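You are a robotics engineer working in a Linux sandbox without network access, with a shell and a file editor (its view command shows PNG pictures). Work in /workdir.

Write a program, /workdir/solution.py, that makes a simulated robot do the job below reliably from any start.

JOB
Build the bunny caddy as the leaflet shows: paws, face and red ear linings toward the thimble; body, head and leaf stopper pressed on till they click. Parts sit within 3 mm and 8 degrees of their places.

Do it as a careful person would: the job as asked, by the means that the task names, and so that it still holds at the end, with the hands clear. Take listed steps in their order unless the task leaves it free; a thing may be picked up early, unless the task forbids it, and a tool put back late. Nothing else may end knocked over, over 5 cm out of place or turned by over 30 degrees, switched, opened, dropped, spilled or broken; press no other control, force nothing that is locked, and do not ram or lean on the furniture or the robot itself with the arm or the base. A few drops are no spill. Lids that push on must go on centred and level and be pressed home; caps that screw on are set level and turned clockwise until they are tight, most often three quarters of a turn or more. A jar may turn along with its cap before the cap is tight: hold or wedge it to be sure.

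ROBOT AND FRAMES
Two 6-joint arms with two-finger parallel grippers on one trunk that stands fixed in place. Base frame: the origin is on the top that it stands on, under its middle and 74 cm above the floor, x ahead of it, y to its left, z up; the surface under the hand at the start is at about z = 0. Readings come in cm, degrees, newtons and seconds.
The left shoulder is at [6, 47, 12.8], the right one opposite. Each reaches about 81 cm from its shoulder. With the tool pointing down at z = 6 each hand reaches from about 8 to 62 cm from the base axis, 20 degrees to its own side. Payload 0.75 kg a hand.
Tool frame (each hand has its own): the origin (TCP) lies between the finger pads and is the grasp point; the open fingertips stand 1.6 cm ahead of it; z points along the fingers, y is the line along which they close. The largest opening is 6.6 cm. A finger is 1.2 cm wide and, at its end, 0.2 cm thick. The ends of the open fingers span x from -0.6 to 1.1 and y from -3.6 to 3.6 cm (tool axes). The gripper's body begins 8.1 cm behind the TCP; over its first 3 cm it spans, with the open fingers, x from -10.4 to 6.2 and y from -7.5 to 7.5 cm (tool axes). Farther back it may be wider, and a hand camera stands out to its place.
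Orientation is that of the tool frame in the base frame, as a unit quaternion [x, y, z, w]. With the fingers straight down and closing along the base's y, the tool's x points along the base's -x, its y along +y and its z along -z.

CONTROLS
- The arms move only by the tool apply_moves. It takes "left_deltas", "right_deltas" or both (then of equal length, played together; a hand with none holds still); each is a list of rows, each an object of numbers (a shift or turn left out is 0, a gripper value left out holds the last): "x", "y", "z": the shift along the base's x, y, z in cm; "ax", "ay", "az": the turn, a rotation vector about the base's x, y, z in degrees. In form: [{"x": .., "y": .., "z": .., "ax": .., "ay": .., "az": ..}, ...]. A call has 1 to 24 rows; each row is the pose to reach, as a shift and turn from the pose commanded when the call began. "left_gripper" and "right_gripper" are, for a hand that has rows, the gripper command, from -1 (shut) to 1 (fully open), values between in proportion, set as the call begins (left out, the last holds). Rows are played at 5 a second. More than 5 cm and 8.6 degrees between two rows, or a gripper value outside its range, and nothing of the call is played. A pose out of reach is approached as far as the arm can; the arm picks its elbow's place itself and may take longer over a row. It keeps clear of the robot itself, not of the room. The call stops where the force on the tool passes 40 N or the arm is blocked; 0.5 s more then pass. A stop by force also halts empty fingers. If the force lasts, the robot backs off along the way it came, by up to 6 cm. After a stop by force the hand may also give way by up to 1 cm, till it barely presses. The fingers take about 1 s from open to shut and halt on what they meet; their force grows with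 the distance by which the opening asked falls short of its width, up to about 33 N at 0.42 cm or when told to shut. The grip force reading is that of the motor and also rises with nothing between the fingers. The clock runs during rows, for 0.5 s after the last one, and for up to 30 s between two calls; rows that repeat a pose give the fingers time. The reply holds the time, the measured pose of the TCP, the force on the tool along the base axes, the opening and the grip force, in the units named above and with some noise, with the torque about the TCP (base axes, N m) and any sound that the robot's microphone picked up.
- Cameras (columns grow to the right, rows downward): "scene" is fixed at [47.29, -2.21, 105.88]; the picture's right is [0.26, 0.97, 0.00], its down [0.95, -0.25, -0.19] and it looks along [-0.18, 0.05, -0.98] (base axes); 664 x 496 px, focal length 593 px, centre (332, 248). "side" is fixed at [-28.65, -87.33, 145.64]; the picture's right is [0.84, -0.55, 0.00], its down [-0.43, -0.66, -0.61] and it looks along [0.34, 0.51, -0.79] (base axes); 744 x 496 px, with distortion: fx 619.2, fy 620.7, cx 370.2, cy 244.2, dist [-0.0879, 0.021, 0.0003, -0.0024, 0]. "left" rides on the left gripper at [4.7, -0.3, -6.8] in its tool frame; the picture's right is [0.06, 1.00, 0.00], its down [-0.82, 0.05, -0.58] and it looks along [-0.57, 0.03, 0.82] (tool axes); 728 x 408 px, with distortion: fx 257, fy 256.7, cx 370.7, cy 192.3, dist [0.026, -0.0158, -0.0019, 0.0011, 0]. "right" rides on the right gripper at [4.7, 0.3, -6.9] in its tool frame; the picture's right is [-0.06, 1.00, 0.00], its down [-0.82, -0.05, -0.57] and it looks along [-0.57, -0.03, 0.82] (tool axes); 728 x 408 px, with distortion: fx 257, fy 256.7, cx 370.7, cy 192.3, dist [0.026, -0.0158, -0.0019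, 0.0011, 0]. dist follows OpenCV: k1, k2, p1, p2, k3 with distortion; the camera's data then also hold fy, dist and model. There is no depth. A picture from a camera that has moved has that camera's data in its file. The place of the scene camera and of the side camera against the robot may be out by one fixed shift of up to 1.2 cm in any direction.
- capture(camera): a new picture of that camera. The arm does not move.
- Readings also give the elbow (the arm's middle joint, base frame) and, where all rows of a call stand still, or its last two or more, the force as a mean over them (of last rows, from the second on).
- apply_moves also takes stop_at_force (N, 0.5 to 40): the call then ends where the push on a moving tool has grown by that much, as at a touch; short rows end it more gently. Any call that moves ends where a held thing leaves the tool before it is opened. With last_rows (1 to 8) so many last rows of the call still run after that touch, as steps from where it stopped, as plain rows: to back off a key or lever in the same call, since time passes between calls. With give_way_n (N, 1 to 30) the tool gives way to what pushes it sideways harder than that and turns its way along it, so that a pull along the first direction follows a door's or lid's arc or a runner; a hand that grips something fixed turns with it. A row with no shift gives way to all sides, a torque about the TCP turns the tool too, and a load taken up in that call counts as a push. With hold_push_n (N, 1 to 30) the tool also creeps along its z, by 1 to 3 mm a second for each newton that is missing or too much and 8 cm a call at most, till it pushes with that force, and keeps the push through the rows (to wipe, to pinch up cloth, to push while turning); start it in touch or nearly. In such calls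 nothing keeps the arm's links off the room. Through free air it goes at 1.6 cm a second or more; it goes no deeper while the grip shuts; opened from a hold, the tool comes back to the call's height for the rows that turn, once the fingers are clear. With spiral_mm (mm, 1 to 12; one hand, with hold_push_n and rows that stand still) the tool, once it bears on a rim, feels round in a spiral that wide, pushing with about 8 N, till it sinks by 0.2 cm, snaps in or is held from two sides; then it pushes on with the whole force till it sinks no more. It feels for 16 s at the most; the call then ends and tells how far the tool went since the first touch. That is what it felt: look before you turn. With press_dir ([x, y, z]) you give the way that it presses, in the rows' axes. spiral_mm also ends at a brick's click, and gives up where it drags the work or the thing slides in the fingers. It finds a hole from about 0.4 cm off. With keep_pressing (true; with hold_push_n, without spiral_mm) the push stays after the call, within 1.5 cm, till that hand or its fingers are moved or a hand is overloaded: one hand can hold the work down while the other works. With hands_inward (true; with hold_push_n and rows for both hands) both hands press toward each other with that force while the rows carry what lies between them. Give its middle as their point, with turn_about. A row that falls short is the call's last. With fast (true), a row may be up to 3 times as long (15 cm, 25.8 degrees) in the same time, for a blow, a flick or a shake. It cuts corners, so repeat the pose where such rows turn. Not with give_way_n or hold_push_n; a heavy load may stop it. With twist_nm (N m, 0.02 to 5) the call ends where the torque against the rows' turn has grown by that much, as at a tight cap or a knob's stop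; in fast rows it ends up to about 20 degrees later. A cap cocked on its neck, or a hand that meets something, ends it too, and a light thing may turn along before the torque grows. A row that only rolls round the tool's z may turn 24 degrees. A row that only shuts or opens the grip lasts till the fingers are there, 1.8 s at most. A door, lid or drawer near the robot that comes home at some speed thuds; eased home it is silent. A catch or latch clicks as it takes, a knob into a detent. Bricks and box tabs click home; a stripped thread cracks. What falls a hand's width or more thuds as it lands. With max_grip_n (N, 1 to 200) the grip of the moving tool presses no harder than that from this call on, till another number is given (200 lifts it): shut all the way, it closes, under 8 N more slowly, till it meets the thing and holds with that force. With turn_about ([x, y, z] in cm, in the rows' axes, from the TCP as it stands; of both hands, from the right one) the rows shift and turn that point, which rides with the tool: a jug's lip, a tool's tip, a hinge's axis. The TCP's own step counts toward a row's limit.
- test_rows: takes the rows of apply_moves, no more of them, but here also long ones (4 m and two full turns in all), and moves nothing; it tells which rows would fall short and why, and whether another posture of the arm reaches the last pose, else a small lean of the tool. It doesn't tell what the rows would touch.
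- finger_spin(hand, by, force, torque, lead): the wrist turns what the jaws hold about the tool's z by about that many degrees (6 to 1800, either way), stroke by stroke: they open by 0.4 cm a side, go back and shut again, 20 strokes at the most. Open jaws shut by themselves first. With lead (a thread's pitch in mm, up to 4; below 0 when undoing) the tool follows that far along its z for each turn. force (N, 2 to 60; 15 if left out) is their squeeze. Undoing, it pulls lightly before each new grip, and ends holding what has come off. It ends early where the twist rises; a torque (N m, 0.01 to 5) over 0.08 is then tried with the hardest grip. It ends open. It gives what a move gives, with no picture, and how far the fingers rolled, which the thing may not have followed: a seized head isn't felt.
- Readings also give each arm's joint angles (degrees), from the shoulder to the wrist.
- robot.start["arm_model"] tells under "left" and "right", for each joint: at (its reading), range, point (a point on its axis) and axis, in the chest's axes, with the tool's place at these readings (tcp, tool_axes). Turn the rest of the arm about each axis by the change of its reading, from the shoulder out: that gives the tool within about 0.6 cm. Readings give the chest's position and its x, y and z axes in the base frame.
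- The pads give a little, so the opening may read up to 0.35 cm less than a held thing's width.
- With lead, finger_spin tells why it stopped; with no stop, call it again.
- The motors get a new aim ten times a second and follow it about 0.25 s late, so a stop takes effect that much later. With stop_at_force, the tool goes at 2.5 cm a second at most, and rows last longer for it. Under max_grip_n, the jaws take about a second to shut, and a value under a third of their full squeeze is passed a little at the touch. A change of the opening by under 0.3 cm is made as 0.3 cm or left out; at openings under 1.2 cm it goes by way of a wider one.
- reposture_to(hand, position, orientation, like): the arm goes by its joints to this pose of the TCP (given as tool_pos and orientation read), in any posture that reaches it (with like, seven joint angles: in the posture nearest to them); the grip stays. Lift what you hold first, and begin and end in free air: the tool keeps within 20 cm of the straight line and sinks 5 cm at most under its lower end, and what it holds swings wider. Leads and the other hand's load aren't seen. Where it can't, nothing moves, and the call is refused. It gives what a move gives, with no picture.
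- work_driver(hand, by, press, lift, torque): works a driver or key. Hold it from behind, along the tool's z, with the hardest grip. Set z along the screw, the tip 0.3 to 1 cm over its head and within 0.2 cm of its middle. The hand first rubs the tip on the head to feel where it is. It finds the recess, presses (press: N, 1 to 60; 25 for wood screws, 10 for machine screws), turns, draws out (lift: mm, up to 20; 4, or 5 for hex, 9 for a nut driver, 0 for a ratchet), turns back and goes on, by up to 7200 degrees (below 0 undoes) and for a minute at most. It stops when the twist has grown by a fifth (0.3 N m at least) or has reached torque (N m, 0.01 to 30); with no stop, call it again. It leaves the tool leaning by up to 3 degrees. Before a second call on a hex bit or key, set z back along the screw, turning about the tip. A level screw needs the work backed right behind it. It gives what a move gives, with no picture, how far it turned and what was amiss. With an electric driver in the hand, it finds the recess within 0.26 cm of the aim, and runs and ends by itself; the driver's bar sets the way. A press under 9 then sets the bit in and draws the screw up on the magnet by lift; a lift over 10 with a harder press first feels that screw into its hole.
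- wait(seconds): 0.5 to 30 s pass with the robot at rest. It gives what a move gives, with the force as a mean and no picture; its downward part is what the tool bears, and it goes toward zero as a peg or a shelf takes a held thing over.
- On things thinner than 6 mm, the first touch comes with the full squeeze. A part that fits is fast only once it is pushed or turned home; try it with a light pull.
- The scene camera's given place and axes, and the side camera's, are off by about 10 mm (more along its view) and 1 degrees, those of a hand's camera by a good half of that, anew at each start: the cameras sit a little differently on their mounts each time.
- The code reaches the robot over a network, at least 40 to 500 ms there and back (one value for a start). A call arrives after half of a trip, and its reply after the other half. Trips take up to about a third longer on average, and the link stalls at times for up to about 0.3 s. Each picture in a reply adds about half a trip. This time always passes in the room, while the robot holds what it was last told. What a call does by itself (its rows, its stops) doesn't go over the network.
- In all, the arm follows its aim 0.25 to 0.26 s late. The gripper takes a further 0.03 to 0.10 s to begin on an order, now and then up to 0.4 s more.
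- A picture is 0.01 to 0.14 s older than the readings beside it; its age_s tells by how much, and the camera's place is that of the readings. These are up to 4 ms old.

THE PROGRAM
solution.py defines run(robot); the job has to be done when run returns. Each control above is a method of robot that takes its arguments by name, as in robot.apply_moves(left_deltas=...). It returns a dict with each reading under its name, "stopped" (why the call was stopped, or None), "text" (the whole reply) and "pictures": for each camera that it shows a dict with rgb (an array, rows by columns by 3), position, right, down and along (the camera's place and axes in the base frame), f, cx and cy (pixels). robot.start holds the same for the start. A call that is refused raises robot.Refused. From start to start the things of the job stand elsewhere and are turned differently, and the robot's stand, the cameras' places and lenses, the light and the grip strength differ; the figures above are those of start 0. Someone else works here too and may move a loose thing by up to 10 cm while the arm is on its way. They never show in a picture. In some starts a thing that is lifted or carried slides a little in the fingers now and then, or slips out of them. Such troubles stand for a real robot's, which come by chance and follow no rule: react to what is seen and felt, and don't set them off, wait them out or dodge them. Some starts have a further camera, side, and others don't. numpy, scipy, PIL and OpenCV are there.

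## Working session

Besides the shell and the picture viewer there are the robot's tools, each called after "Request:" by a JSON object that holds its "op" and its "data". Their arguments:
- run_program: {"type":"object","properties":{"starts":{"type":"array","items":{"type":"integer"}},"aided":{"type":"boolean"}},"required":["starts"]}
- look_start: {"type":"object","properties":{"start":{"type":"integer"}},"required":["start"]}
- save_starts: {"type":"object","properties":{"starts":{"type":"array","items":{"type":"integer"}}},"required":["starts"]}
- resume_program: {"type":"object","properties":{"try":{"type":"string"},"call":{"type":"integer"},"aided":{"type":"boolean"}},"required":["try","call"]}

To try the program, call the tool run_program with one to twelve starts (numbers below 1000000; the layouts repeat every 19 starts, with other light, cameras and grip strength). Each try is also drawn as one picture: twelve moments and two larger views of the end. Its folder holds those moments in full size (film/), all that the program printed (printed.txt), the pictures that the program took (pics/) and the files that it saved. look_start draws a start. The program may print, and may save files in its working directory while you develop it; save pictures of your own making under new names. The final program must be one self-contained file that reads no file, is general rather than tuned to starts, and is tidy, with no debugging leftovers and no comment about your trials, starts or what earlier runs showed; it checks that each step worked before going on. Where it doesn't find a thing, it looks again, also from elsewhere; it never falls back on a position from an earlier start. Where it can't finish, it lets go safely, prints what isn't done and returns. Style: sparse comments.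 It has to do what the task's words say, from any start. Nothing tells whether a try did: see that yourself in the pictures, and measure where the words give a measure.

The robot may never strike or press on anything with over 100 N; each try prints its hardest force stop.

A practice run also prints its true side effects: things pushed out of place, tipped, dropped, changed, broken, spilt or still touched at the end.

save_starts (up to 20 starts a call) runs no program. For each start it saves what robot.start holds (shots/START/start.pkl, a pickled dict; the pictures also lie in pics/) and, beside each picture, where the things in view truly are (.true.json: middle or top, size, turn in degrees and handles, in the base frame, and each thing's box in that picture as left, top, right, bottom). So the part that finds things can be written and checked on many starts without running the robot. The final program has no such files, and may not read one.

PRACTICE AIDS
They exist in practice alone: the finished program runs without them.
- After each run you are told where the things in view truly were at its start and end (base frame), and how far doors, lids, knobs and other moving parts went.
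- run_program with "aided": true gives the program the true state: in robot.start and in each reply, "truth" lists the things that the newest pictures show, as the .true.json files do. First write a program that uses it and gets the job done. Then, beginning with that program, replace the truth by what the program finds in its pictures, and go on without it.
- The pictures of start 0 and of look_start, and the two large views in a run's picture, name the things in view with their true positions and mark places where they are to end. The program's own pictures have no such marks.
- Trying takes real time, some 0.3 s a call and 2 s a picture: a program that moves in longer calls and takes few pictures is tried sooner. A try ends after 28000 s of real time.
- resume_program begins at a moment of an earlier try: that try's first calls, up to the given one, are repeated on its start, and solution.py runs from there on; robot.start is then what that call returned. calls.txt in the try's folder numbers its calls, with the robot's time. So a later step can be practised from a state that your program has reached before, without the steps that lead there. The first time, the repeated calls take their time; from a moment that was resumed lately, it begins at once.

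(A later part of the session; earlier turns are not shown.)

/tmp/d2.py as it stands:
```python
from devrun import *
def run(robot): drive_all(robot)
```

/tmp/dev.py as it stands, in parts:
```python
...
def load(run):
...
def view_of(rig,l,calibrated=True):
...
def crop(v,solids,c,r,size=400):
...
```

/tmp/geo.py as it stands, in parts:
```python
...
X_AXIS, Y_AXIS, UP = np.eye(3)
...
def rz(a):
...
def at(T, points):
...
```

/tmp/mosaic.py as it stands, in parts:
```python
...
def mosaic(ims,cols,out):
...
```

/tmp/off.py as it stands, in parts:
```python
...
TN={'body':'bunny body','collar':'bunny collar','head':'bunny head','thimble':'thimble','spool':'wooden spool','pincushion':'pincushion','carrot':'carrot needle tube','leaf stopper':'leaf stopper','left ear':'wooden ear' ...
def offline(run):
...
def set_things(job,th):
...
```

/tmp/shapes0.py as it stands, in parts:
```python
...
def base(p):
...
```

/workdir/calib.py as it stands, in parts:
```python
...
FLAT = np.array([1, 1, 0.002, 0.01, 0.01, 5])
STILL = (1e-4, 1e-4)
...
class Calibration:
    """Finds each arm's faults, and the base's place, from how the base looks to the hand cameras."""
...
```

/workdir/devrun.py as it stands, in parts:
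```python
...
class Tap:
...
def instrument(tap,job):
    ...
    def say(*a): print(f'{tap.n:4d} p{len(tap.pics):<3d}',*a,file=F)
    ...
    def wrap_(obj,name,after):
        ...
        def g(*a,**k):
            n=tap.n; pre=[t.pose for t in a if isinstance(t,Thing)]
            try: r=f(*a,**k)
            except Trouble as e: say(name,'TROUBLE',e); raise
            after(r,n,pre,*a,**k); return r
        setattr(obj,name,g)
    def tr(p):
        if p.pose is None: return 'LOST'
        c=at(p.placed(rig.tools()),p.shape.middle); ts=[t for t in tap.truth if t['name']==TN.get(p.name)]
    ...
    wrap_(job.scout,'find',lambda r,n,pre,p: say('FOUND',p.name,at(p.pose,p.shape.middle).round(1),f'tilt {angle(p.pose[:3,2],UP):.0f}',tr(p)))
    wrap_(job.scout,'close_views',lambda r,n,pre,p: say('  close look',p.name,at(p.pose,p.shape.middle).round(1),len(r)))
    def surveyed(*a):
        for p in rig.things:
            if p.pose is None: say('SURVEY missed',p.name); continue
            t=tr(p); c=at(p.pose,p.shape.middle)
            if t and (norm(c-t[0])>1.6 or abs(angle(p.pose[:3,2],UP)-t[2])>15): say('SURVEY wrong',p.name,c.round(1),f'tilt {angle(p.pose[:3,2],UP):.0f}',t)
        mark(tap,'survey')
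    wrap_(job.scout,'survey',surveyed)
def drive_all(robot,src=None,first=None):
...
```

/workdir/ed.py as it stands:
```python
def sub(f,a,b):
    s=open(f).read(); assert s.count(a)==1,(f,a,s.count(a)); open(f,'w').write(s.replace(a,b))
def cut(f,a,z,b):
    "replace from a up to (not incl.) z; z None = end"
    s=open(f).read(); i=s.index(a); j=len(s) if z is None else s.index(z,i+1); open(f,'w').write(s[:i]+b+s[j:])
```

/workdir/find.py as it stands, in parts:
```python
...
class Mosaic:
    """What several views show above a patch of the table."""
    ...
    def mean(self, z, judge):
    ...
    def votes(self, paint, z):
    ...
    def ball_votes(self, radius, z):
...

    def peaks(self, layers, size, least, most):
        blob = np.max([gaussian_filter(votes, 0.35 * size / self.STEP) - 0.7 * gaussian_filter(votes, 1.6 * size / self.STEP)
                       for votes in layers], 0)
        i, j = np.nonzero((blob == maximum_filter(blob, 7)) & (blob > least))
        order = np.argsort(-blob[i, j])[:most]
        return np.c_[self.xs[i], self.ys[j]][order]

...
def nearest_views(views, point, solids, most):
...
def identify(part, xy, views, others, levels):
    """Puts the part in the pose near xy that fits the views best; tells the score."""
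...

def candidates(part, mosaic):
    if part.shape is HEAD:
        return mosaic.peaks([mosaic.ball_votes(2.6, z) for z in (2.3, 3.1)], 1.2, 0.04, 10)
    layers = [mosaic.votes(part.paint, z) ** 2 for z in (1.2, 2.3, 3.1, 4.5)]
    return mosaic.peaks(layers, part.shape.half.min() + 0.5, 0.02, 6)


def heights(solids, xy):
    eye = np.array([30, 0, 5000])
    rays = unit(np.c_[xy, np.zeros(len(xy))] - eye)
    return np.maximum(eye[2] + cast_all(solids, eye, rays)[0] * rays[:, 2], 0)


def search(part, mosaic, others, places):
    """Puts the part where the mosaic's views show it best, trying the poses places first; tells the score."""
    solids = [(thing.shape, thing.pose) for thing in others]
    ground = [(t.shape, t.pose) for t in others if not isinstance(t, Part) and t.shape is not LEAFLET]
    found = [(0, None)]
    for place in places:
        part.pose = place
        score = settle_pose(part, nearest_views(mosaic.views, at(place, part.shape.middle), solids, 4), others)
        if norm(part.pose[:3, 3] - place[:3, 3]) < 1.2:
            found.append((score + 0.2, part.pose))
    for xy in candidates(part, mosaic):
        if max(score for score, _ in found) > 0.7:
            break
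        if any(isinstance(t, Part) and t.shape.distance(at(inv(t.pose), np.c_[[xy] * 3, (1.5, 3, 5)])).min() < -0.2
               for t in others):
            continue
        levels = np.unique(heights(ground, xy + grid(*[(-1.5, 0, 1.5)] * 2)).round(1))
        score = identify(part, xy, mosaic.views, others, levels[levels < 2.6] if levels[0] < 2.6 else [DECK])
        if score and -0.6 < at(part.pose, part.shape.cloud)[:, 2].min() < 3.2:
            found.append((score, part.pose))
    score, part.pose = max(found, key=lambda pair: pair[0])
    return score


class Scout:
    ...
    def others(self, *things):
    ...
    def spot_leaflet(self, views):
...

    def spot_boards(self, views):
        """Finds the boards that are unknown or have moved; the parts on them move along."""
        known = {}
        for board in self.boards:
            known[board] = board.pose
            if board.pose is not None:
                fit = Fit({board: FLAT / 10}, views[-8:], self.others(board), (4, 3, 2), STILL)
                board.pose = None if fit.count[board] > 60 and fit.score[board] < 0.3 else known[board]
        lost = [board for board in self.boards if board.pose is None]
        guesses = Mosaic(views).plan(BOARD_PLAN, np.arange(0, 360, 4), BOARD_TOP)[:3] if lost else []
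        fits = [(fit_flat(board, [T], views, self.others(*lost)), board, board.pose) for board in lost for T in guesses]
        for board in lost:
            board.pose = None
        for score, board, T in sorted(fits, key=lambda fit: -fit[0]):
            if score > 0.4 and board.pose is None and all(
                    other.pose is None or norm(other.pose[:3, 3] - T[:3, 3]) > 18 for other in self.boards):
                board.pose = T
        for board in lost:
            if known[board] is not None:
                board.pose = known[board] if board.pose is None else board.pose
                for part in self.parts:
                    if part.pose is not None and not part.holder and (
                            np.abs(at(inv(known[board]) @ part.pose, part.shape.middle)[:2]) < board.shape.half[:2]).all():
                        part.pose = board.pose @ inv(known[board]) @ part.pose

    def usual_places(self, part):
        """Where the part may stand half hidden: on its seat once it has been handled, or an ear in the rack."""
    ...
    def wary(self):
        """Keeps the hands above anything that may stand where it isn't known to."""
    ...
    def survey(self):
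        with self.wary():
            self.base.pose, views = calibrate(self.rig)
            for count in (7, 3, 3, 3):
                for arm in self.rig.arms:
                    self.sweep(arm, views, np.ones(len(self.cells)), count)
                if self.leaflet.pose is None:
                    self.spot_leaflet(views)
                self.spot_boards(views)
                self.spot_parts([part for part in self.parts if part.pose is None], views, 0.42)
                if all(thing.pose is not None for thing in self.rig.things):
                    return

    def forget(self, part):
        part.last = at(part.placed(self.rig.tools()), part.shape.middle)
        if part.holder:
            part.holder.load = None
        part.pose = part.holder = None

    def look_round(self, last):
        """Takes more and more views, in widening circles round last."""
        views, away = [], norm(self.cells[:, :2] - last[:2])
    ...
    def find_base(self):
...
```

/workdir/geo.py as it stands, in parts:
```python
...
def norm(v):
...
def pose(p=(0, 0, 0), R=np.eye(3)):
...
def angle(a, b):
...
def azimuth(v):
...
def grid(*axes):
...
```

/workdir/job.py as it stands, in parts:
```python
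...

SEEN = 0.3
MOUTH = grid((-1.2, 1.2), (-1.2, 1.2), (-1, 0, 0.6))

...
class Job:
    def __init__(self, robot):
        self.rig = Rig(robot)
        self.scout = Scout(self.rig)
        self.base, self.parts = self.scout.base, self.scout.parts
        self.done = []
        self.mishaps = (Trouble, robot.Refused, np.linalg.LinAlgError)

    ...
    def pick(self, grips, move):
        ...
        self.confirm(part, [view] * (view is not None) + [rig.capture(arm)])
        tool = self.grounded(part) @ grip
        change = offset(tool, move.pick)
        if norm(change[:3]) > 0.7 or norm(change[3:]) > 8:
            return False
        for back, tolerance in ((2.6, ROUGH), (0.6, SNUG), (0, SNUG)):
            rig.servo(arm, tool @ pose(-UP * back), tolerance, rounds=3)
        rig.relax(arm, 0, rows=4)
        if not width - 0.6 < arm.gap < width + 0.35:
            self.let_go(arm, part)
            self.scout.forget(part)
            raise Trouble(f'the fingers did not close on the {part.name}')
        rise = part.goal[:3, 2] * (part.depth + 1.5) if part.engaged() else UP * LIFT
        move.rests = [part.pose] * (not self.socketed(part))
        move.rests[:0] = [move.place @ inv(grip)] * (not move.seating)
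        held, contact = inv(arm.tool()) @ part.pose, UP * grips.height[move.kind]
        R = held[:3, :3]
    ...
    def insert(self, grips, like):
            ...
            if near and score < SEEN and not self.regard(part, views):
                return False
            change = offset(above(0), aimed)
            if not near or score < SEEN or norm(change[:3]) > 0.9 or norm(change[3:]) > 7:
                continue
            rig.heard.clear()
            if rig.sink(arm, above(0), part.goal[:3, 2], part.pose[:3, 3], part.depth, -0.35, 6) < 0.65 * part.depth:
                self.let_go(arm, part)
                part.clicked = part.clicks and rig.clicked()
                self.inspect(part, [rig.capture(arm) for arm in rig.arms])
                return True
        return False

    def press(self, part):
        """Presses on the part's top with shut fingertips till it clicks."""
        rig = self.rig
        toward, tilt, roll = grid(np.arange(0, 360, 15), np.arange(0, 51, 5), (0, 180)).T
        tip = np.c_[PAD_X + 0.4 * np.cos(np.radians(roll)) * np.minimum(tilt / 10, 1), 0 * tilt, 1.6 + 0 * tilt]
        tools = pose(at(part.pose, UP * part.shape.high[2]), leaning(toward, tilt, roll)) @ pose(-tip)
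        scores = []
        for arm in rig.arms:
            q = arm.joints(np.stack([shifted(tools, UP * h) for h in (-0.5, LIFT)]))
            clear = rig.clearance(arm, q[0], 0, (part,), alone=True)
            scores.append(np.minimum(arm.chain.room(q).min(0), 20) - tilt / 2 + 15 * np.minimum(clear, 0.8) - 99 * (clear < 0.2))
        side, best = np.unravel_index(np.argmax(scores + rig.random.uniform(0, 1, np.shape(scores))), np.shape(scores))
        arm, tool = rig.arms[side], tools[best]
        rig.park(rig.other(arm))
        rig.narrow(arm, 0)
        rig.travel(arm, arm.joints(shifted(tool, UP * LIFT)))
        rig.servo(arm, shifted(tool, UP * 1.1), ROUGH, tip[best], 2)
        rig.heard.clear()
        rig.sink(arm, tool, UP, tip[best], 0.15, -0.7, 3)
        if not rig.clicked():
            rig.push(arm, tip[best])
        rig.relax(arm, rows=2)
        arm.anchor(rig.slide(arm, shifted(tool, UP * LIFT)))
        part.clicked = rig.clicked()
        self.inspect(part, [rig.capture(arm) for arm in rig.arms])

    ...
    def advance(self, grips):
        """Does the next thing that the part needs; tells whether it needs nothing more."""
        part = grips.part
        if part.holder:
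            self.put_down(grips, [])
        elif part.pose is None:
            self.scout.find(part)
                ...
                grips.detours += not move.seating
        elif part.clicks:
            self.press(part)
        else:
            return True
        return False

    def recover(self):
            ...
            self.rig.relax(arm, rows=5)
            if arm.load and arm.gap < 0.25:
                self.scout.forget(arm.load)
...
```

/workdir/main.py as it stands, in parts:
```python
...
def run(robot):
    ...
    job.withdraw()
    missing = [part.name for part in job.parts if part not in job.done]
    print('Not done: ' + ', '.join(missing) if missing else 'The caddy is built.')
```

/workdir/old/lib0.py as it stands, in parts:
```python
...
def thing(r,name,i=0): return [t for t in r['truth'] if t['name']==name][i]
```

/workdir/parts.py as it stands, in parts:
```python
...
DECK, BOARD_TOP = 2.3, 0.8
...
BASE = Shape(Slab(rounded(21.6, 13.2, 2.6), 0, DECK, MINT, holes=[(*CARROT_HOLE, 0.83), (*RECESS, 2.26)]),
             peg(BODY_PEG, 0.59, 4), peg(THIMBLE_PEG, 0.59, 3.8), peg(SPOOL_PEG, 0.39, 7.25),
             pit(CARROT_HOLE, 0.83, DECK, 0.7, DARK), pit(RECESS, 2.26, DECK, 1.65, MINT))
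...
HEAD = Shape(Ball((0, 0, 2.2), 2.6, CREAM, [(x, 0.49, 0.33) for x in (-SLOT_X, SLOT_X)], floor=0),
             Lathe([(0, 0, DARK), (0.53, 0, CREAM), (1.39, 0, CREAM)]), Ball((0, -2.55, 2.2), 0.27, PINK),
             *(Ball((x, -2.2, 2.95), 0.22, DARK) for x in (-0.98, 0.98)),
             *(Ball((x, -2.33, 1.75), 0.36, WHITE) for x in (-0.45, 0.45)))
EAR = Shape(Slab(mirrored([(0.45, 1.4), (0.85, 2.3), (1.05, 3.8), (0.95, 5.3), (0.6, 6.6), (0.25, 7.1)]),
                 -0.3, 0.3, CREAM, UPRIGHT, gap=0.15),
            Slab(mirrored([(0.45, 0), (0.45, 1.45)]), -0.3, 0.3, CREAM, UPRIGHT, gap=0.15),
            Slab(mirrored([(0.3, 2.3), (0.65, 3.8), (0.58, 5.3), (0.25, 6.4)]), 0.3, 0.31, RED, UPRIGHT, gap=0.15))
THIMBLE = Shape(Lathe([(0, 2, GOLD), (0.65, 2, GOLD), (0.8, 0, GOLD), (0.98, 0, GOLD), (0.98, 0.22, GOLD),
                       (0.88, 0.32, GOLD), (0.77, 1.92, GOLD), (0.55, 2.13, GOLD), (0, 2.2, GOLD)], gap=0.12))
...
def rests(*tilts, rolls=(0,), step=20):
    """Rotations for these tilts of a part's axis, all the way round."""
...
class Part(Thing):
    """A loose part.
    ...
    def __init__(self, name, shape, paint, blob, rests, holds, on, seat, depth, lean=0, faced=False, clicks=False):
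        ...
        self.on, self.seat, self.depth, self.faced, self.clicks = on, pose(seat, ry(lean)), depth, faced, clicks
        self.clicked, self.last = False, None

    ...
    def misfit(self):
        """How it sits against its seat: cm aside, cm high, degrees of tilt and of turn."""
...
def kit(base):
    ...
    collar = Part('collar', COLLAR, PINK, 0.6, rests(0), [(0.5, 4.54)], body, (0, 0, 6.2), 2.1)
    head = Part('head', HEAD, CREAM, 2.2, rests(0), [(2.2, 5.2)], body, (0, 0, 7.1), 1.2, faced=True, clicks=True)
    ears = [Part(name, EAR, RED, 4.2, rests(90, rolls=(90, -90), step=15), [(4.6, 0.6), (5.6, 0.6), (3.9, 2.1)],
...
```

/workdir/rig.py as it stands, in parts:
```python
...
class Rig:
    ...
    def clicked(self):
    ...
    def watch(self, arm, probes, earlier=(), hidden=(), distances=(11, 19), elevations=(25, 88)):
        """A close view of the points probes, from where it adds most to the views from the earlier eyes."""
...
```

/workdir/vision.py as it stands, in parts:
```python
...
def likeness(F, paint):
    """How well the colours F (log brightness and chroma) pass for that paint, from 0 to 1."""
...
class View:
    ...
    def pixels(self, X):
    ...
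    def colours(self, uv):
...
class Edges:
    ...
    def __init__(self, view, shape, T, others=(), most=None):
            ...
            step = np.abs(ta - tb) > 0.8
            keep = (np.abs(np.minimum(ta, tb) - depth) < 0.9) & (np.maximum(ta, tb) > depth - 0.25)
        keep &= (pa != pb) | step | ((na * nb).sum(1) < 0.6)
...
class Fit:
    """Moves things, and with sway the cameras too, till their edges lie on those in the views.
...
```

View /workdir/view/a.png

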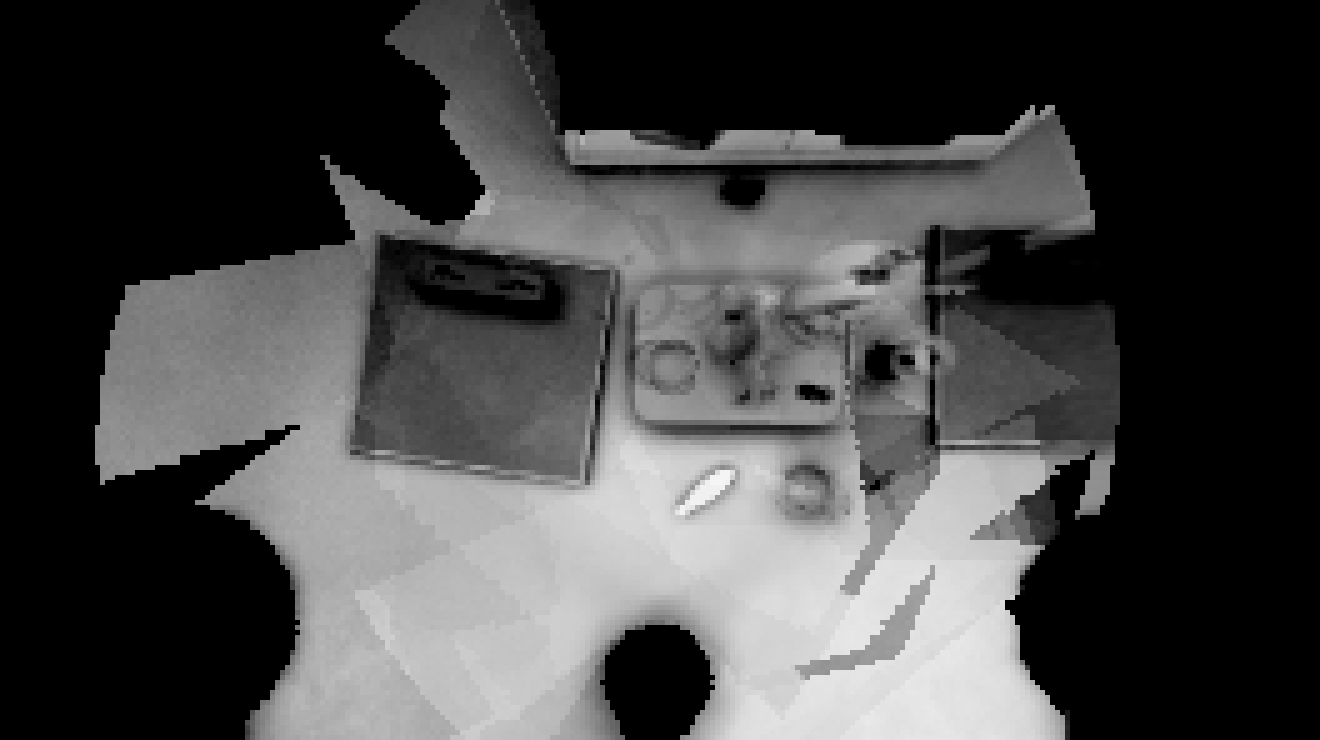

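```bash
cd /workdir && python3 - <<'E'
from ed import *
sub('find.py','''    def peaks(self,''','''    def ridge_votes(self, width, z):
        def ridge(view, X, F):
            ring = width / 2 * rz(np.arange(0, 360, 30))[:, :, 0]
            darker = np.clip((F[:, :1] - view.colours(view.pixels(X[:, None] + ring))[..., 0]) / 0.15, 0, 1)
            return likeness(F, CREAM) * np.minimum(darker, np.roll(darker, 6, 1)).mean(1)

        return self.mean(z, ridge)

    def peaks(self,''')
cut('find.py','def candidates','def heights','''def candidates(part, mosaic):
    if part.shape is HEAD:
        yield from mosaic.peaks([mosaic.ball_votes(2.6, z) for z in (2.3, 3.1)], 1.2, 0.04, 10)
        return
    layers = [mosaic.votes(part.paint, z) ** 2 for z in (1.2, 2.3, 3.1, 4.5)]
    yield from mosaic.peaks(layers, part.shape.half.min() + 0.5, 0.02, 6)
    if part.shape is EAR:
        yield from mosaic.peaks([mosaic.ridge_votes(2.6, z + 0.6) for z in (0, BOARD_TOP, DECK)], 1.8, 0.04, 6)


''')
sub('find.py','        if norm(part.pose[:3, 3] - place[:3, 3]) < 1.2:','        if score > 0.25 and norm(part.pose[:3, 3] - place[:3, 3]) < 1.2:')
E
cat > t23.py <<'E'
from off import *
job,d=offline('018_start12'); rig=job.rig; sc=job.scout
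set_things(job,d['log'][110]['things'])
for a,b in((101,104),(101,112),(101,126)):
    views=[view_of(rig,dict(l)) for l in d['log'][a:b]]
    mo=Mosaic(views,[(sc.leaflet.shape,sc.leaflet.pose)]); p=sc.parts[4]; t0=time.time()
    print(np.array(list(candidates(p,mo))).round().astype(int).tolist(),time.time()-t0)
    r=search(p,mo,sc.others(p),sc.usual_places(p)); print(r,p.pose is not None and (at(p.pose,p.shape.middle),p.pose[:3,2],p.pose[:3,1]),time.time()-t0); p.pose=None
print([t for t in d['log'][102]['truth'] if t['name']=='wooden ear'])
E
OMP_NUM_THREADS=1 python3 t23.py
cat > t19.py <<'E'
# survey detection offline, first 14+14 views
from off import *
import find
for run in sys.argv[1:]:
    job,d=offline(run); rig=job.rig; sc=job.scout
    L=[l for l in d['log'] if l['tag']==''][1:29]; views=[view_of(rig,dict(l)) for l in L]
    sc.base.pose=pickle.load(open(f'runs/{run}/ck.pkl','rb'))['ck']['survey']['things']['base'][0]
    tr={}
    for l in L:
        for t in l['truth']: tr.setdefault(t['name'],{})[tuple(t.get('centre',()))]=t
    sc.spot_leaflet(views); sc.spot_boards(views); s=''; t0=time.time()
    mo=Mosaic(views,[(sc.leaflet.shape,sc.leaflet.pose)])
    for p in sorted(sc.parts,key=lambda part:(part.shape in (HEAD, THIMBLE))+2*(part.shape is EAR)):
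        r=search(p,mo,sc.others(p),sc.usual_places(p)); Ts=list(tr[TN[p.name]].values())
        s+=f' {p.name[:5]} {r:.2f}'
        bad=p.pose is None
        if not bad:
            c=at(p.pose,p.shape.middle); T=min(Ts,key=lambda t:norm(t['centre']-c))
            bad=norm(c-T['centre'])>1.6 or abs(angle(p.pose[:3,2],UP)-T['tilt'])>15
        if bad or p.shape is HEAD:
            C=np.array(list(candidates(p,mo))).reshape(-1,2); e=norm(C-Ts[0]['centre'][:2])
            s+=f'({"WRONG " if bad else ""}{np.round(Ts[0]["centre"])} rank {e.argmin() if len(e) else None}/{len(e)} {e.min() if len(e) else 0:.1f})'
            if bad: p.pose=None
    print(run[4:],[x.pose is not None for x in (sc.leaflet,*sc.boards)].count(False),s,f'{time.time()-t0:.0f}s',flush=True)
E
export OMP_NUM_THREADS=1; (python3 t19.py 017_start0 017_start2 017_start3 017_start4 017_start5 017_start6 018_start7 > o1.txt 2>&1 &) ; time python3 t19.py 018_start8 018_start9 018_start10 018_start11 018_start12 018_start14 018_start15; sleep 10; cat o1.txt
```

```text
[[18, -16], [38, -7], [36, -4], [42, -2], [34, 4], [20, -8], [18, -4], [42, -4], [34, -8], [42, 0], [36, -8]] 0.14331269264221191
0.7738457620170441 (array([18.52, -4.5 , -0.07]), array([ 0.61, -0.79,  0.04]), array([-0.17, -0.08,  0.98])) 1.1076200008392334
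[[20, -16], [54, -18], [52, 0], [27, -46], [30, -47], [55, -5], [18, -4], [20, -6], [38, -20], [35, -8], [41, -29], [45, -42]] 0.5625579357147217
0.6531366571075959 (array([18.56, -4.79,  0.35]), array([ 0.61, -0.79,  0.01]), array([-0.04, -0.02,  1.  ])) 3.460721969604492
[[54, -18], [19, -15], [28, -55], [42, -60], [37, -58], [31, -60], [18, -4], [20, -6], [35, -8], [-6, -3], [28, -54], [52, -4]] 0.9514980316162109
0.6632365665688382 (array([18.49, -4.81,  0.28]), array([ 0.62, -0.79,  0.  ]), array([0.01, 0.01, 1.  ])) 5.274174451828003
[{'name': 'wooden ear', 'centre': [34.2, -10.3, 16.1], 'size': [2.1, 0.6, 7.1], 'yaw': -92.0, 'tilt': 20, 'foot_top_z': [12.4, 19.8]}, {'name': 'wooden ear', 'centre': [18.9, -4.8, 0.3], 'size': [2.1, 0.6, 7.1], 'yaw': 38.0, 'tilt': 90, 'foot_top_z': [0.0, 0.6]}]
start8 0  body 0.71 colla 0.67 spool 0.60 pincu 0.73 carro 0.77 leaf  0.71 head 0.74([42. 21.  2.] rank 0/10 1.0) thimb 0.41 right 0.63 left  0.56 19s
start9 0  body 0.63 colla 0.49 spool 0.68 pincu 0.69 carro 0.70 leaf  0.77 head 0.60(WRONG [49. 33.  2.] rank 0/10 0.7) thimb 0.55 right 0.57 left  0.57 28s
start10 0  body 0.71 colla 0.61 spool 0.68 pincu 0.73 carro 0.80 leaf  0.69 head 0.86([47. 27.  2.] rank 0/10 0.8) thimb 0.54 right 0.85 left  0.80 7s
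start11 0  body 0.81 colla 0.52 spool 0.58 pincu 0.80 carro 0.81 leaf  0.46 head 0.72([15. 14.  2.] rank 0/10 0.2) thimb 0.43 right 0.70 left  0.65 18s
start12 0  body 0.77 colla 0.59 spool 0.63 pincu 0.77 carro 0.67 leaf  0.70 head 0.85([38. 35.  2.] rank 0/10 0.2) thimb 0.52 right 0.62 left  0.61 12s
start14 0  body 0.74 colla 0.73 spool 0.65 pincu 0.79 carro 0.64 leaf  0.68 head 0.85([46. 30.  2.] rank 0/10 0.6) thimb 0.49 right 0.58 left  0.58 17s
start15 0  body 0.72 colla 0.54 spool 0.58 pincu 0.66 carro 0.73 leaf  0.51 head 0.81([44. 45.  3.] rank 0/10 0.0) thimb 0.53 right 0.62 left  0.56 17s
start0 0  body 0.76 colla 0.54 spool 0.62 pincu 0.58 carro 0.59 leaf  0.78 head 0.36(WRONG [17. 23.  2.] rank 0/10 0.8) thimb 0.47 right 0.74 left  0.71 10s
start2 0  body 0.63 colla 0.54 spool 0.59 pincu 0.69 carro 0.80 leaf  0.49 head 0.77([38. 41.  3.] rank 0/10 0.4) thimb 0.63 right 0.59 left  0.58 28s
start3 0  body 0.69 colla 0.43 spool 0.59 pincu 0.70 carro 0.82 leaf  0.42 head 0.69([21. -4.  2.] rank 0/10 0.2) thimb 0.38 right 0.67 left  0.65 30s
start4 0  body 0.74 colla 0.50 spool 0.62 pincu 0.76 carro 0.77 leaf  0.52 head 0.82([52. 31.  2.] rank 0/10 0.3) thimb 0.50 right 0.65 left  0.52 15s
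start5 0  body 0.72 colla 0.59 spool 0.65 pincu 0.76 carro 0.56 leaf  0.64 head 0.82([11. 23.  2.] rank 0/10 0.9) thimb 0.56 right 0.71 left  0.62 16s
start6 0  body 0.71 colla 0.49 spool 0.62 pincu 0.78 carro 0.83 leaf  0.73 head 0.57([48. 31.  2.] rank 0/10 0.9) thimb 0.60 right 0.58 left  0.54 17s
real	2m13.271s
user	2m11.638s
sys	0m0.723s
```

```bash
cd /workdir && cat > t24.py <<'E'
from off import *
import find
ims=[]
for run in sys.argv[1:]:
    job,d=offline(run); rig=job.rig; sc=job.scout
    L=[l for l in d['log'] if l['tag']==''][1:29]; views=[view_of(rig,dict(l)) for l in L]
    set_things(job,pickle.load(open(f'runs/{run}/ck.pkl','rb'))['ck']['survey']['things'])
    T=[t for l in L for t in l['truth'] if t['name']=='bunny head'][0]; print(T)
    mo=Mosaic(views,[(sc.leaflet.shape,sc.leaflet.pose)]); p=sc.parts[2]
    xy=next(candidates(p,mo)); so=[(t.shape,t.pose) for t in sc.others(p)]
    lv=np.unique(heights([(t.shape,t.pose) for t in (sc.base,*sc.boards)],xy+grid(*[(-1.5,0,1.5)]*2)).round(1))
    r=identify(p,xy,views,sc.others(p),lv); seen=nearest_views(views,np.r_[xy,lv[-1]+1.5],so,4)
    print(r,xy,lv,[round(norm(v.eye-T['centre'])) for v in seen],p.pose is not None and (at(p.pose,p.shape.middle),angle(p.pose[:3,2],UP),azimuth(p.pose[:3,0])))
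    for v in (seen*4)[:4]: ims.append(crop(v,[(p.shape,p.pose)] if p.pose is not None else [],np.array(T['centre']),5,350))
mosaic(ims,4,'view/a.png')
E
OMP_NUM_THREADS=1 python3 t24.py 017_start0 018_start9 018_start7; tail -1 o1.txt
```

```text
{'name': 'bunny head', 'centre': [16.9, 22.7, 2.4], 'size': [5.1, 4.9, 4.8], 'yaw': -77.0, 'tilt': 0, 'foot_top_z': [0.0, 4.8]}
0.35135376275556524 [16.5 22. ] [0.] [28, 34, 35, 38] (array([17.36, 21.96,  2.03]), np.float64(33.053895628300545), np.float64(-75.87464872094006))
{'name': 'bunny head', 'centre': [49.1, 33.2, 2.4], 'size': [5.1, 4.9, 4.8], 'yaw': -86.0, 'tilt': 0, 'foot_top_z': [0.0, 4.8]}
0.1621385951239201 [48.5 33.5] [0.] [31, 33, 35, 47] (array([47.31, 34.08,  2.33]), np.float64(0.001631157509770124), np.float64(9.198533972515156))
{'name': 'bunny head', 'centre': [43.9, 20.9, 3.2], 'size': [5.1, 4.9, 4.8], 'yaw': 134.0, 'tilt': 0, 'foot_top_z': [0.8, 5.6]}
0.6830837240916043 [43.5 21. ] [0.  0.8] [31, 33, 37, 37] (array([43.89, 21.25,  3.04]), np.float64(0.006206430523453507), np.float64(133.82932457757747))
start7 0  body 0.71 colla 0.46 spool 0.64 pincu 0.67 carro 0.81 leaf  0.59 head 0.68([44. 21.  3.] rank 0/10 0.4) thimb 0.54 right 0.66 left  0.60 18s
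```

View /workdir/view/a.png

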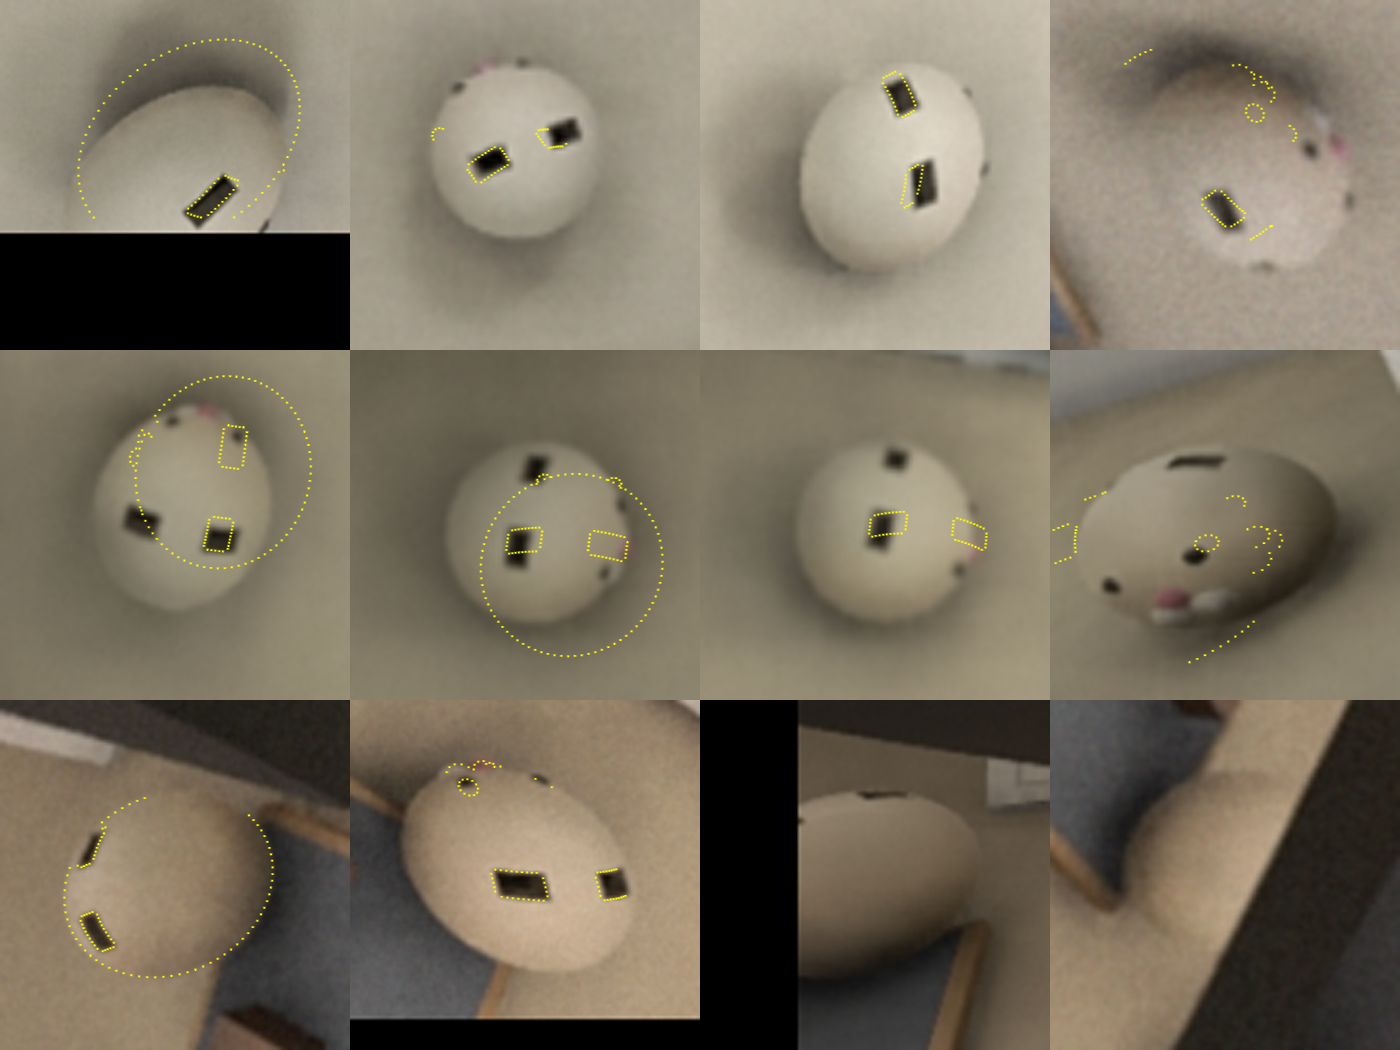

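```bash
cd /workdir && python3 - <<'E'
from ed import *
sub('vision.py','keep = (np.abs(np.minimum(ta, tb) - depth) < 0.9) & (np.maximum(ta, tb) > depth - 0.25)','''keep = np.abs(np.minimum(ta, tb) - depth) < np.maximum(0.9, 0.2 * np.sqrt(depth))
        keep &= np.maximum(ta, tb) > depth - 0.25''')
sub('parts.py',"head = Part('head', HEAD, CREAM, 2.2, rests(0), [(2.2, 5.2)], body, (0, 0, 7.1), 1.2, faced=True, clicks=True)","head = Part('head', HEAD, CREAM, 2.2, rests(0, rolls=range(0, 360, 20)), [(2.2, 5.2)],\n                body, (0, 0, 7.1), 1.2, faced=True, clicks=True)")
E
export OMP_NUM_THREADS=1; (python3 t19.py 017_start0 017_start2 017_start3 017_start4 017_start5 017_start6 018_start7 > o1.txt 2>&1 &) ; time python3 t19.py 018_start8 018_start9 018_start10 018_start11 018_start12 018_start14 018_start15; sleep 25; cat o1.txt
```

```text
start8 0  body 0.66 colla 0.64 spool 0.60 pincu 0.70 carro 0.77 leaf  0.71 head 0.74([42. 21.  2.] rank 0/10 1.0) thimb 0.40 right 0.63 left  0.56 28s
start9 0  body 0.63 colla 0.49 spool 0.66 pincu 0.65 carro 0.72 leaf  0.76 head 0.71([49. 33.  2.] rank 0/10 0.7) thimb 0.56 right 0.57 left  0.56 26s
start10 0  body 0.70 colla 0.59 spool 0.67 pincu 0.73 carro 0.80 leaf  0.68 head 0.88([47. 27.  2.] rank 0/10 0.8) thimb 0.54 right 0.84 left  0.81 20s
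start11 0  body 0.80 colla 0.50 spool 0.56 pincu 0.76 carro 0.82 leaf  0.46 head 0.61([15. 14.  2.] rank 0/10 0.2) thimb 0.44 right 0.70 left  0.65 17s
start12 0  body 0.76 colla 0.56 spool 0.63 pincu 0.77 carro 0.66 leaf  0.71 head 0.85([38. 35.  2.] rank 0/10 0.2) thimb 0.52 right 0.61 left  0.61 12s
start14 0  body 0.73 colla 0.74 spool 0.65 pincu 0.79 carro 0.64 leaf  0.70 head 0.79([46. 30.  2.] rank 0/10 0.6) thimb 0.49 right 0.59 left  0.58 12s
start15 0  body 0.73 colla 0.51 spool 0.58 pincu 0.65 carro 0.74 leaf  0.51 head 0.79([44. 45.  3.] rank 0/10 0.0) thimb 0.53 right 0.62 left  0.53 13s
start0 0  body 0.75 colla 0.53 spool 0.61 pincu 0.57 carro 0.59 leaf  0.79 head 0.66([17. 23.  2.] rank 0/10 0.8) thimb 0.47 right 0.74 left  0.71 9s
start2 0  body 0.63 colla 0.53 spool 0.58 pincu 0.68 carro 0.80 leaf  0.48 head 0.75([38. 41.  3.] rank 0/10 0.4) thimb 0.63 right 0.60 left  0.57 29s
start3 0  body 0.69 colla 0.40 spool 0.60 pincu 0.68 carro 0.83 leaf  0.41 head 0.69([21. -4.  2.] rank 0/10 0.2) thimb 0.38 right 0.67 left  0.64 31s
start4 0  body 0.74 colla 0.48 spool 0.62 pincu 0.73 carro 0.77 leaf  0.52 head 0.83([52. 31.  2.] rank 0/10 0.3) thimb 0.51 right 0.64 left  0.52 15s
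start5 0  body 0.72 colla 0.55 spool 0.66 pincu 0.75 carro 0.55 leaf  0.64 head 0.86([11. 23.  2.] rank 0/10 0.9) thimb 0.57 right 0.72 left  0.63 15s
start6 0  body 0.71 colla 0.47 spool 0.62 pincu 0.77 carro 0.83 leaf  0.73 head 0.60([48. 31.  2.] rank 0/10 0.9) thimb 0.61 right 0.56 left  0.54 13s
start7 0  body 0.71 colla 0.44 spool 0.63 pincu 0.67 carro 0.80 leaf  0.59 head 0.67([44. 21.  3.] rank 0/10 0.4) thimb 0.55 right 0.66 left  0.59 16s
real	2m21.305s
user	2m19.766s
sys	0m0.643s
```

```bash
cd /workdir && cat moved.py; python3 moved.py 017_start3 2>&1 | head -20 | cut -c1-200; python3 moved.py 018_start13 | head -5 | cut -c1-200; head -30 runs/017_start3/dev.txt | grep -v servo | cut -c1-170
```

```text
# moved.py run [upto] : changes in the truth over the pictures
import pickle,sys,numpy as np
d=pickle.load(open(f'runs/{sys.argv[1]}/log.pkl','rb')); last={}; upto=int(sys.argv[2]) if len(sys.argv)>2 else 9999
for k,l in enumerate(d['log']):
    if l['n']>upto: break
    for t in l['truth'] or []:
        c=np.array(t.get('centre',t.get('top')),float); name=t['name']
        if 'ear' in name: continue
        if name in last:
            c0,y0,n0=last[name]
            if np.linalg.norm(c-c0)>0.35 and (c[2]<5 and c0[2]<5): print(f'calls {n0}-{l["n"]} p{k} {name}',c0,'->',c,y0,t.get('yaw'))
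        last[name]=(c,t.get('yaw'),l['n'])
calls 93-102 p34 caddy base [34.5  2.6  3.7] -> [33.9  1.3  3.7] -84.0 -85.0
calls 93-102 p34 bunny collar [32.5 33.5  1.3] -> [35.7 27.9  1.3] -103.0 -118.0
calls 93-102 p34 bunny parts board [33.9 32.7  1.1] -> [36.9 26.5  1.1] -103.0 -118.0
calls 188-192 p51 bunny collar [35.7 27.9  1.3] -> [32.9 36.3  1.3] -118.0 -109.0
calls 188-192 p51 bunny parts board [36.9 26.6  1.1] -> [34.2 35.2  1.1] -118.0 -109.0
calls 211-222 p58 bunny parts board [34.2 35.3  1.1] -> [36.6 32.   1.1] -109.0 -111.0
calls 264-269 p67 bunny head [21.1 -4.2  2.4] -> [17.3  2.2  2.4] -37.0 -35.0
calls 27-30 p9 caddy base [36.1  8.8  3.7] -> [42.9  8.7  3.7] -98.0 -96.0
  87 p32  SURVEY wrong right ear [ 36.8 -28.3   4.3] tilt 0 ([39.9, 27.7, 4.4], -103.0, 0)
  87 p32  SURVEY wrong left ear [ 36.2 -21.3   4.3] tilt 0 ([39.9, 27.7, 4.4], -103.0, 0)
  87 p32  SURVEY missed leaf stopper
  87 p32  [survey] t 175 cpu 28
  93 p34    confirm 2 0.81 [ 0.04 -0.05 -0.02  0.15 -0.44 -0.15] at [37.6 42.4  2.8] tilt 101 ([37.8, 42.4, 2.8], -35.0, 101)
  98 p34  pick body True left seat score -3.1 tilts 55 52 h 2.6 cost 0.16 w 5.4 gap 5.2
 102 p35    regard 1 True 0.61 n 214 d [-0.06 -0.04 -0.04  0.92 -0.51 -0.73]
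 122 p41    measure 3 [0.67] n [857] d [0. 0. 0. 0. 0. 0.] BASE MOVED
 126 p42    regard 1 False 0.11 n 220 d [0. 0. 0. 0. 0. 0.]
 134 p44    regard 3 True 0.68 n 536 d [ 0.54  0.03  0.48 -5.4   1.94 -2.89]
 146 p47    measure 3 [0.67 0.6 ] n [532 772] d [-0.04  0.05  0.02  0.38  0.19  0.74] 
 156 p47    sink mouth 1.7 -> 0.89 rot [-1.5  0.1 -0.8] h/side/Fz 241/14/-0 215/10/0 213/13/-0 203/3/-1 167/8/-1 138/5/-1 139/5/-1 129/6/-0 72/5/-0 89/15/-0 []
 161 p49    measure 2 [0.71 0.7 ] n [472 482] d [-0.08  0.1   0.15  0.02  0.07  1.18] 
 161 p49  inspect body (array([0.04, 0.15, 0.07, 0.24]), True) False ([36.1, 1.6, 6.6], -85.0, 0)
 174 p49    sink mouth 0.15 -> 0.02 rot [-0.   0.1 -0.1] h/side/Fz 60/6/3 27/6/4 11/8/2 3/6/2 2/5/5 []
 184 p49    push z/Fz 0/6 -0/6 7/-2 9/-4 2/-2 2/0 1/1 -2/6 -6/9 -14/13 moved [ 0.04  0.03 -0.14] [ 0.5 -0.1 -0.1] ['snap']
 188 p51    measure 2 [0.85 0.8 ] n [131 224] d [ 0.   -0.01  0.15  0.09  0.39  0.17] 
 188 p51  inspect body (array([0.01, 0.15, 0.41, 0.56]), True) True ([36.2, 1.5, 6.5], -84.0, 0)
 188 p51  [body] t 364 cpu 34
 196 p53  confirm TROUBLE the collar is not where it was
 196 p53  pick TROUBLE the collar is not where it was
 196 p53  advance TROUBLE the collar is not where it was
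 205 p56  FOUND collar [32.6 36.3  1.3] tilt 0 ([32.9, 36.4, 1.3], -109.0, 0)
 211 p58    confirm 2 0.75 [ 0.02  0.01 -0.05 -0.29 -2.13 -0.  ] at [32.6 36.3  1.2] tilt 2 ([32.9, 36.4, 1.3], -109.0, 0)
 218 p58  pick collar True left seat score -0.9 tilts 7 7 h 0.5 cost 0.44 w 4.54 gap 4.37
 222 p59    regard 1 True 0.54 n 115 d [-0.12 -0.02  0.08  0.05 -3.74  0.01]
 235 p62    measure 3 [0.48 0.78 0.75] n [240 654 327] d [ 0.06  0.01 -0.17 -2.65  6.82 -0.52] 
 248 p65    measure 3 [0.49 0.74 0.7 ] n [274 596 377] d [ 0.04  0.01  0.02  1.32 -0.48  0.12] 
 259 p65    sink mouth 2.1 -> 0.03 rot [ 0.5  0.4 -0.1] h/side/Fz 308/16/4 219/7/5 201/4/2 190/4/4 149/8/4 90/1/4 41/6/4 6/9/8 4/9/10 4/10/12 3/11/13 []
 264 p67    measure 2 [0.58 0.73 0.7 ] n [220 371 163] d [-0.01 -0.    0.03 -1.35 -1.63  0.01] 
```

```bash
cd /workdir && grep -h "pick .* ear True" runs/01[78]*/dev.txt | awk '{print $NF}' | sort -n | sed -n '1p;$p' && python3 - <<'E'
from ed import *
sub('job.py','if not width - 0.6 < arm.gap < width + 0.35:','if not max(width - 0.6, EMPTY) < arm.gap < width + 0.35:')
sub('job.py','if arm.load and arm.gap < 0.25:','if arm.load and arm.gap < EMPTY:')
sub('job.py','SEEN = 0.3\n','SEEN, EMPTY = 0.3, 0.2\n')
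sub('job.py','(Trouble, robot.Refused, np.linalg.LinAlgError)','(Trouble, robot.Refused, ValueError, IndexError)')
sub('job.py','''        elif part.clicks:
            self.press(part)
''','''        elif part.clicks and part.presses < 4:
            self.press(part)
''')
sub('job.py','''        part.clicked = rig.clicked()
''','''        part.clicked, part.presses = rig.clicked(), part.presses + 1
''')
sub('job.py','''                part.clicked = part.clicks and rig.clicked()
''','''                part.clicked, part.presses = part.clicks and rig.clicked(), 0
''')
sub('parts.py','self.clicked, self.last = False, None','self.clicked, self.presses, self.last = False, 0, None')
sub('main.py',"if part not in job.done]","if part not in job.done or part.clicks != part.clicked]")
sub('find.py','''    def spot_boards(self, views):''','''    def moved(self, thing, views):
        """Whether the views show the thing's place without it."""
        known = thing.pose
        fit = Fit({thing: FLAT / 10}, views, self.others(thing), (4, 3, 2), STILL)
        thing.pose = known
        return fit.count[thing] > 60 and fit.score[thing] < 0.3

    def spot_boards(self, views):''')
sub('find.py','''        known = {}
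        for board in self.boards:
            known[board] = board.pose
            if board.pose is not None:
                fit = Fit({board: FLAT / 10}, views[-8:], self.others(board), (4, 3, 2), STILL)
                board.pose = None if fit.count[board] > 60 and fit.score[board] < 0.3 else known[board]
        lost = [board for board in self.boards if board.pose is None]
''','''        known = {board: board.pose for board in self.boards}
        lost = [board for board in self.boards if board.pose is None or self.moved(board, views[-8:])]
''')
sub('find.py','''                if all(thing.pose is not None for thing in self.rig.things):
                    return
''','''                if all(thing.pose is not None for thing in self.rig.things):
                    break
        self.check_base()

    def check_base(self):
        rig = self.rig
        with self.wary():
            view = rig.watch(rig.arms[0], at(self.base.pose, BASE.probes), (), (self.base,), (22, 30), (45, 88))
        if view is not None and self.moved(self.base, [view]):
            self.find_base()
''')
sub('devrun.py',"            except Trouble as e: say(name,'TROUBLE',e); raise\n","            except Trouble as e: say(name,'TROUBLE',e); raise\n            except Exception as e:\n                import traceback; say(name,'CRASH',traceback.format_exc(limit=-2).replace('\\n','|')[:600]); raise\n")
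sub('devrun.py',"    wrap_(job.scout,'survey',surveyed)","    wrap_(job.scout,'survey',surveyed); wrap_(job.scout,'find_base',lambda *a: say('FOUND base',job.base.pose[:3,3]))\n    crun=Calibration.run\n    def run2(s):\n        r=crun(s); say('calibration' if r else 'calibration FAILED',s.misfit.round(1)); return r\n    Calibration.run=run2")
E
./b devrun.py d2.py && python3 -c "import solution"
```

```text
0.47
0.48
```

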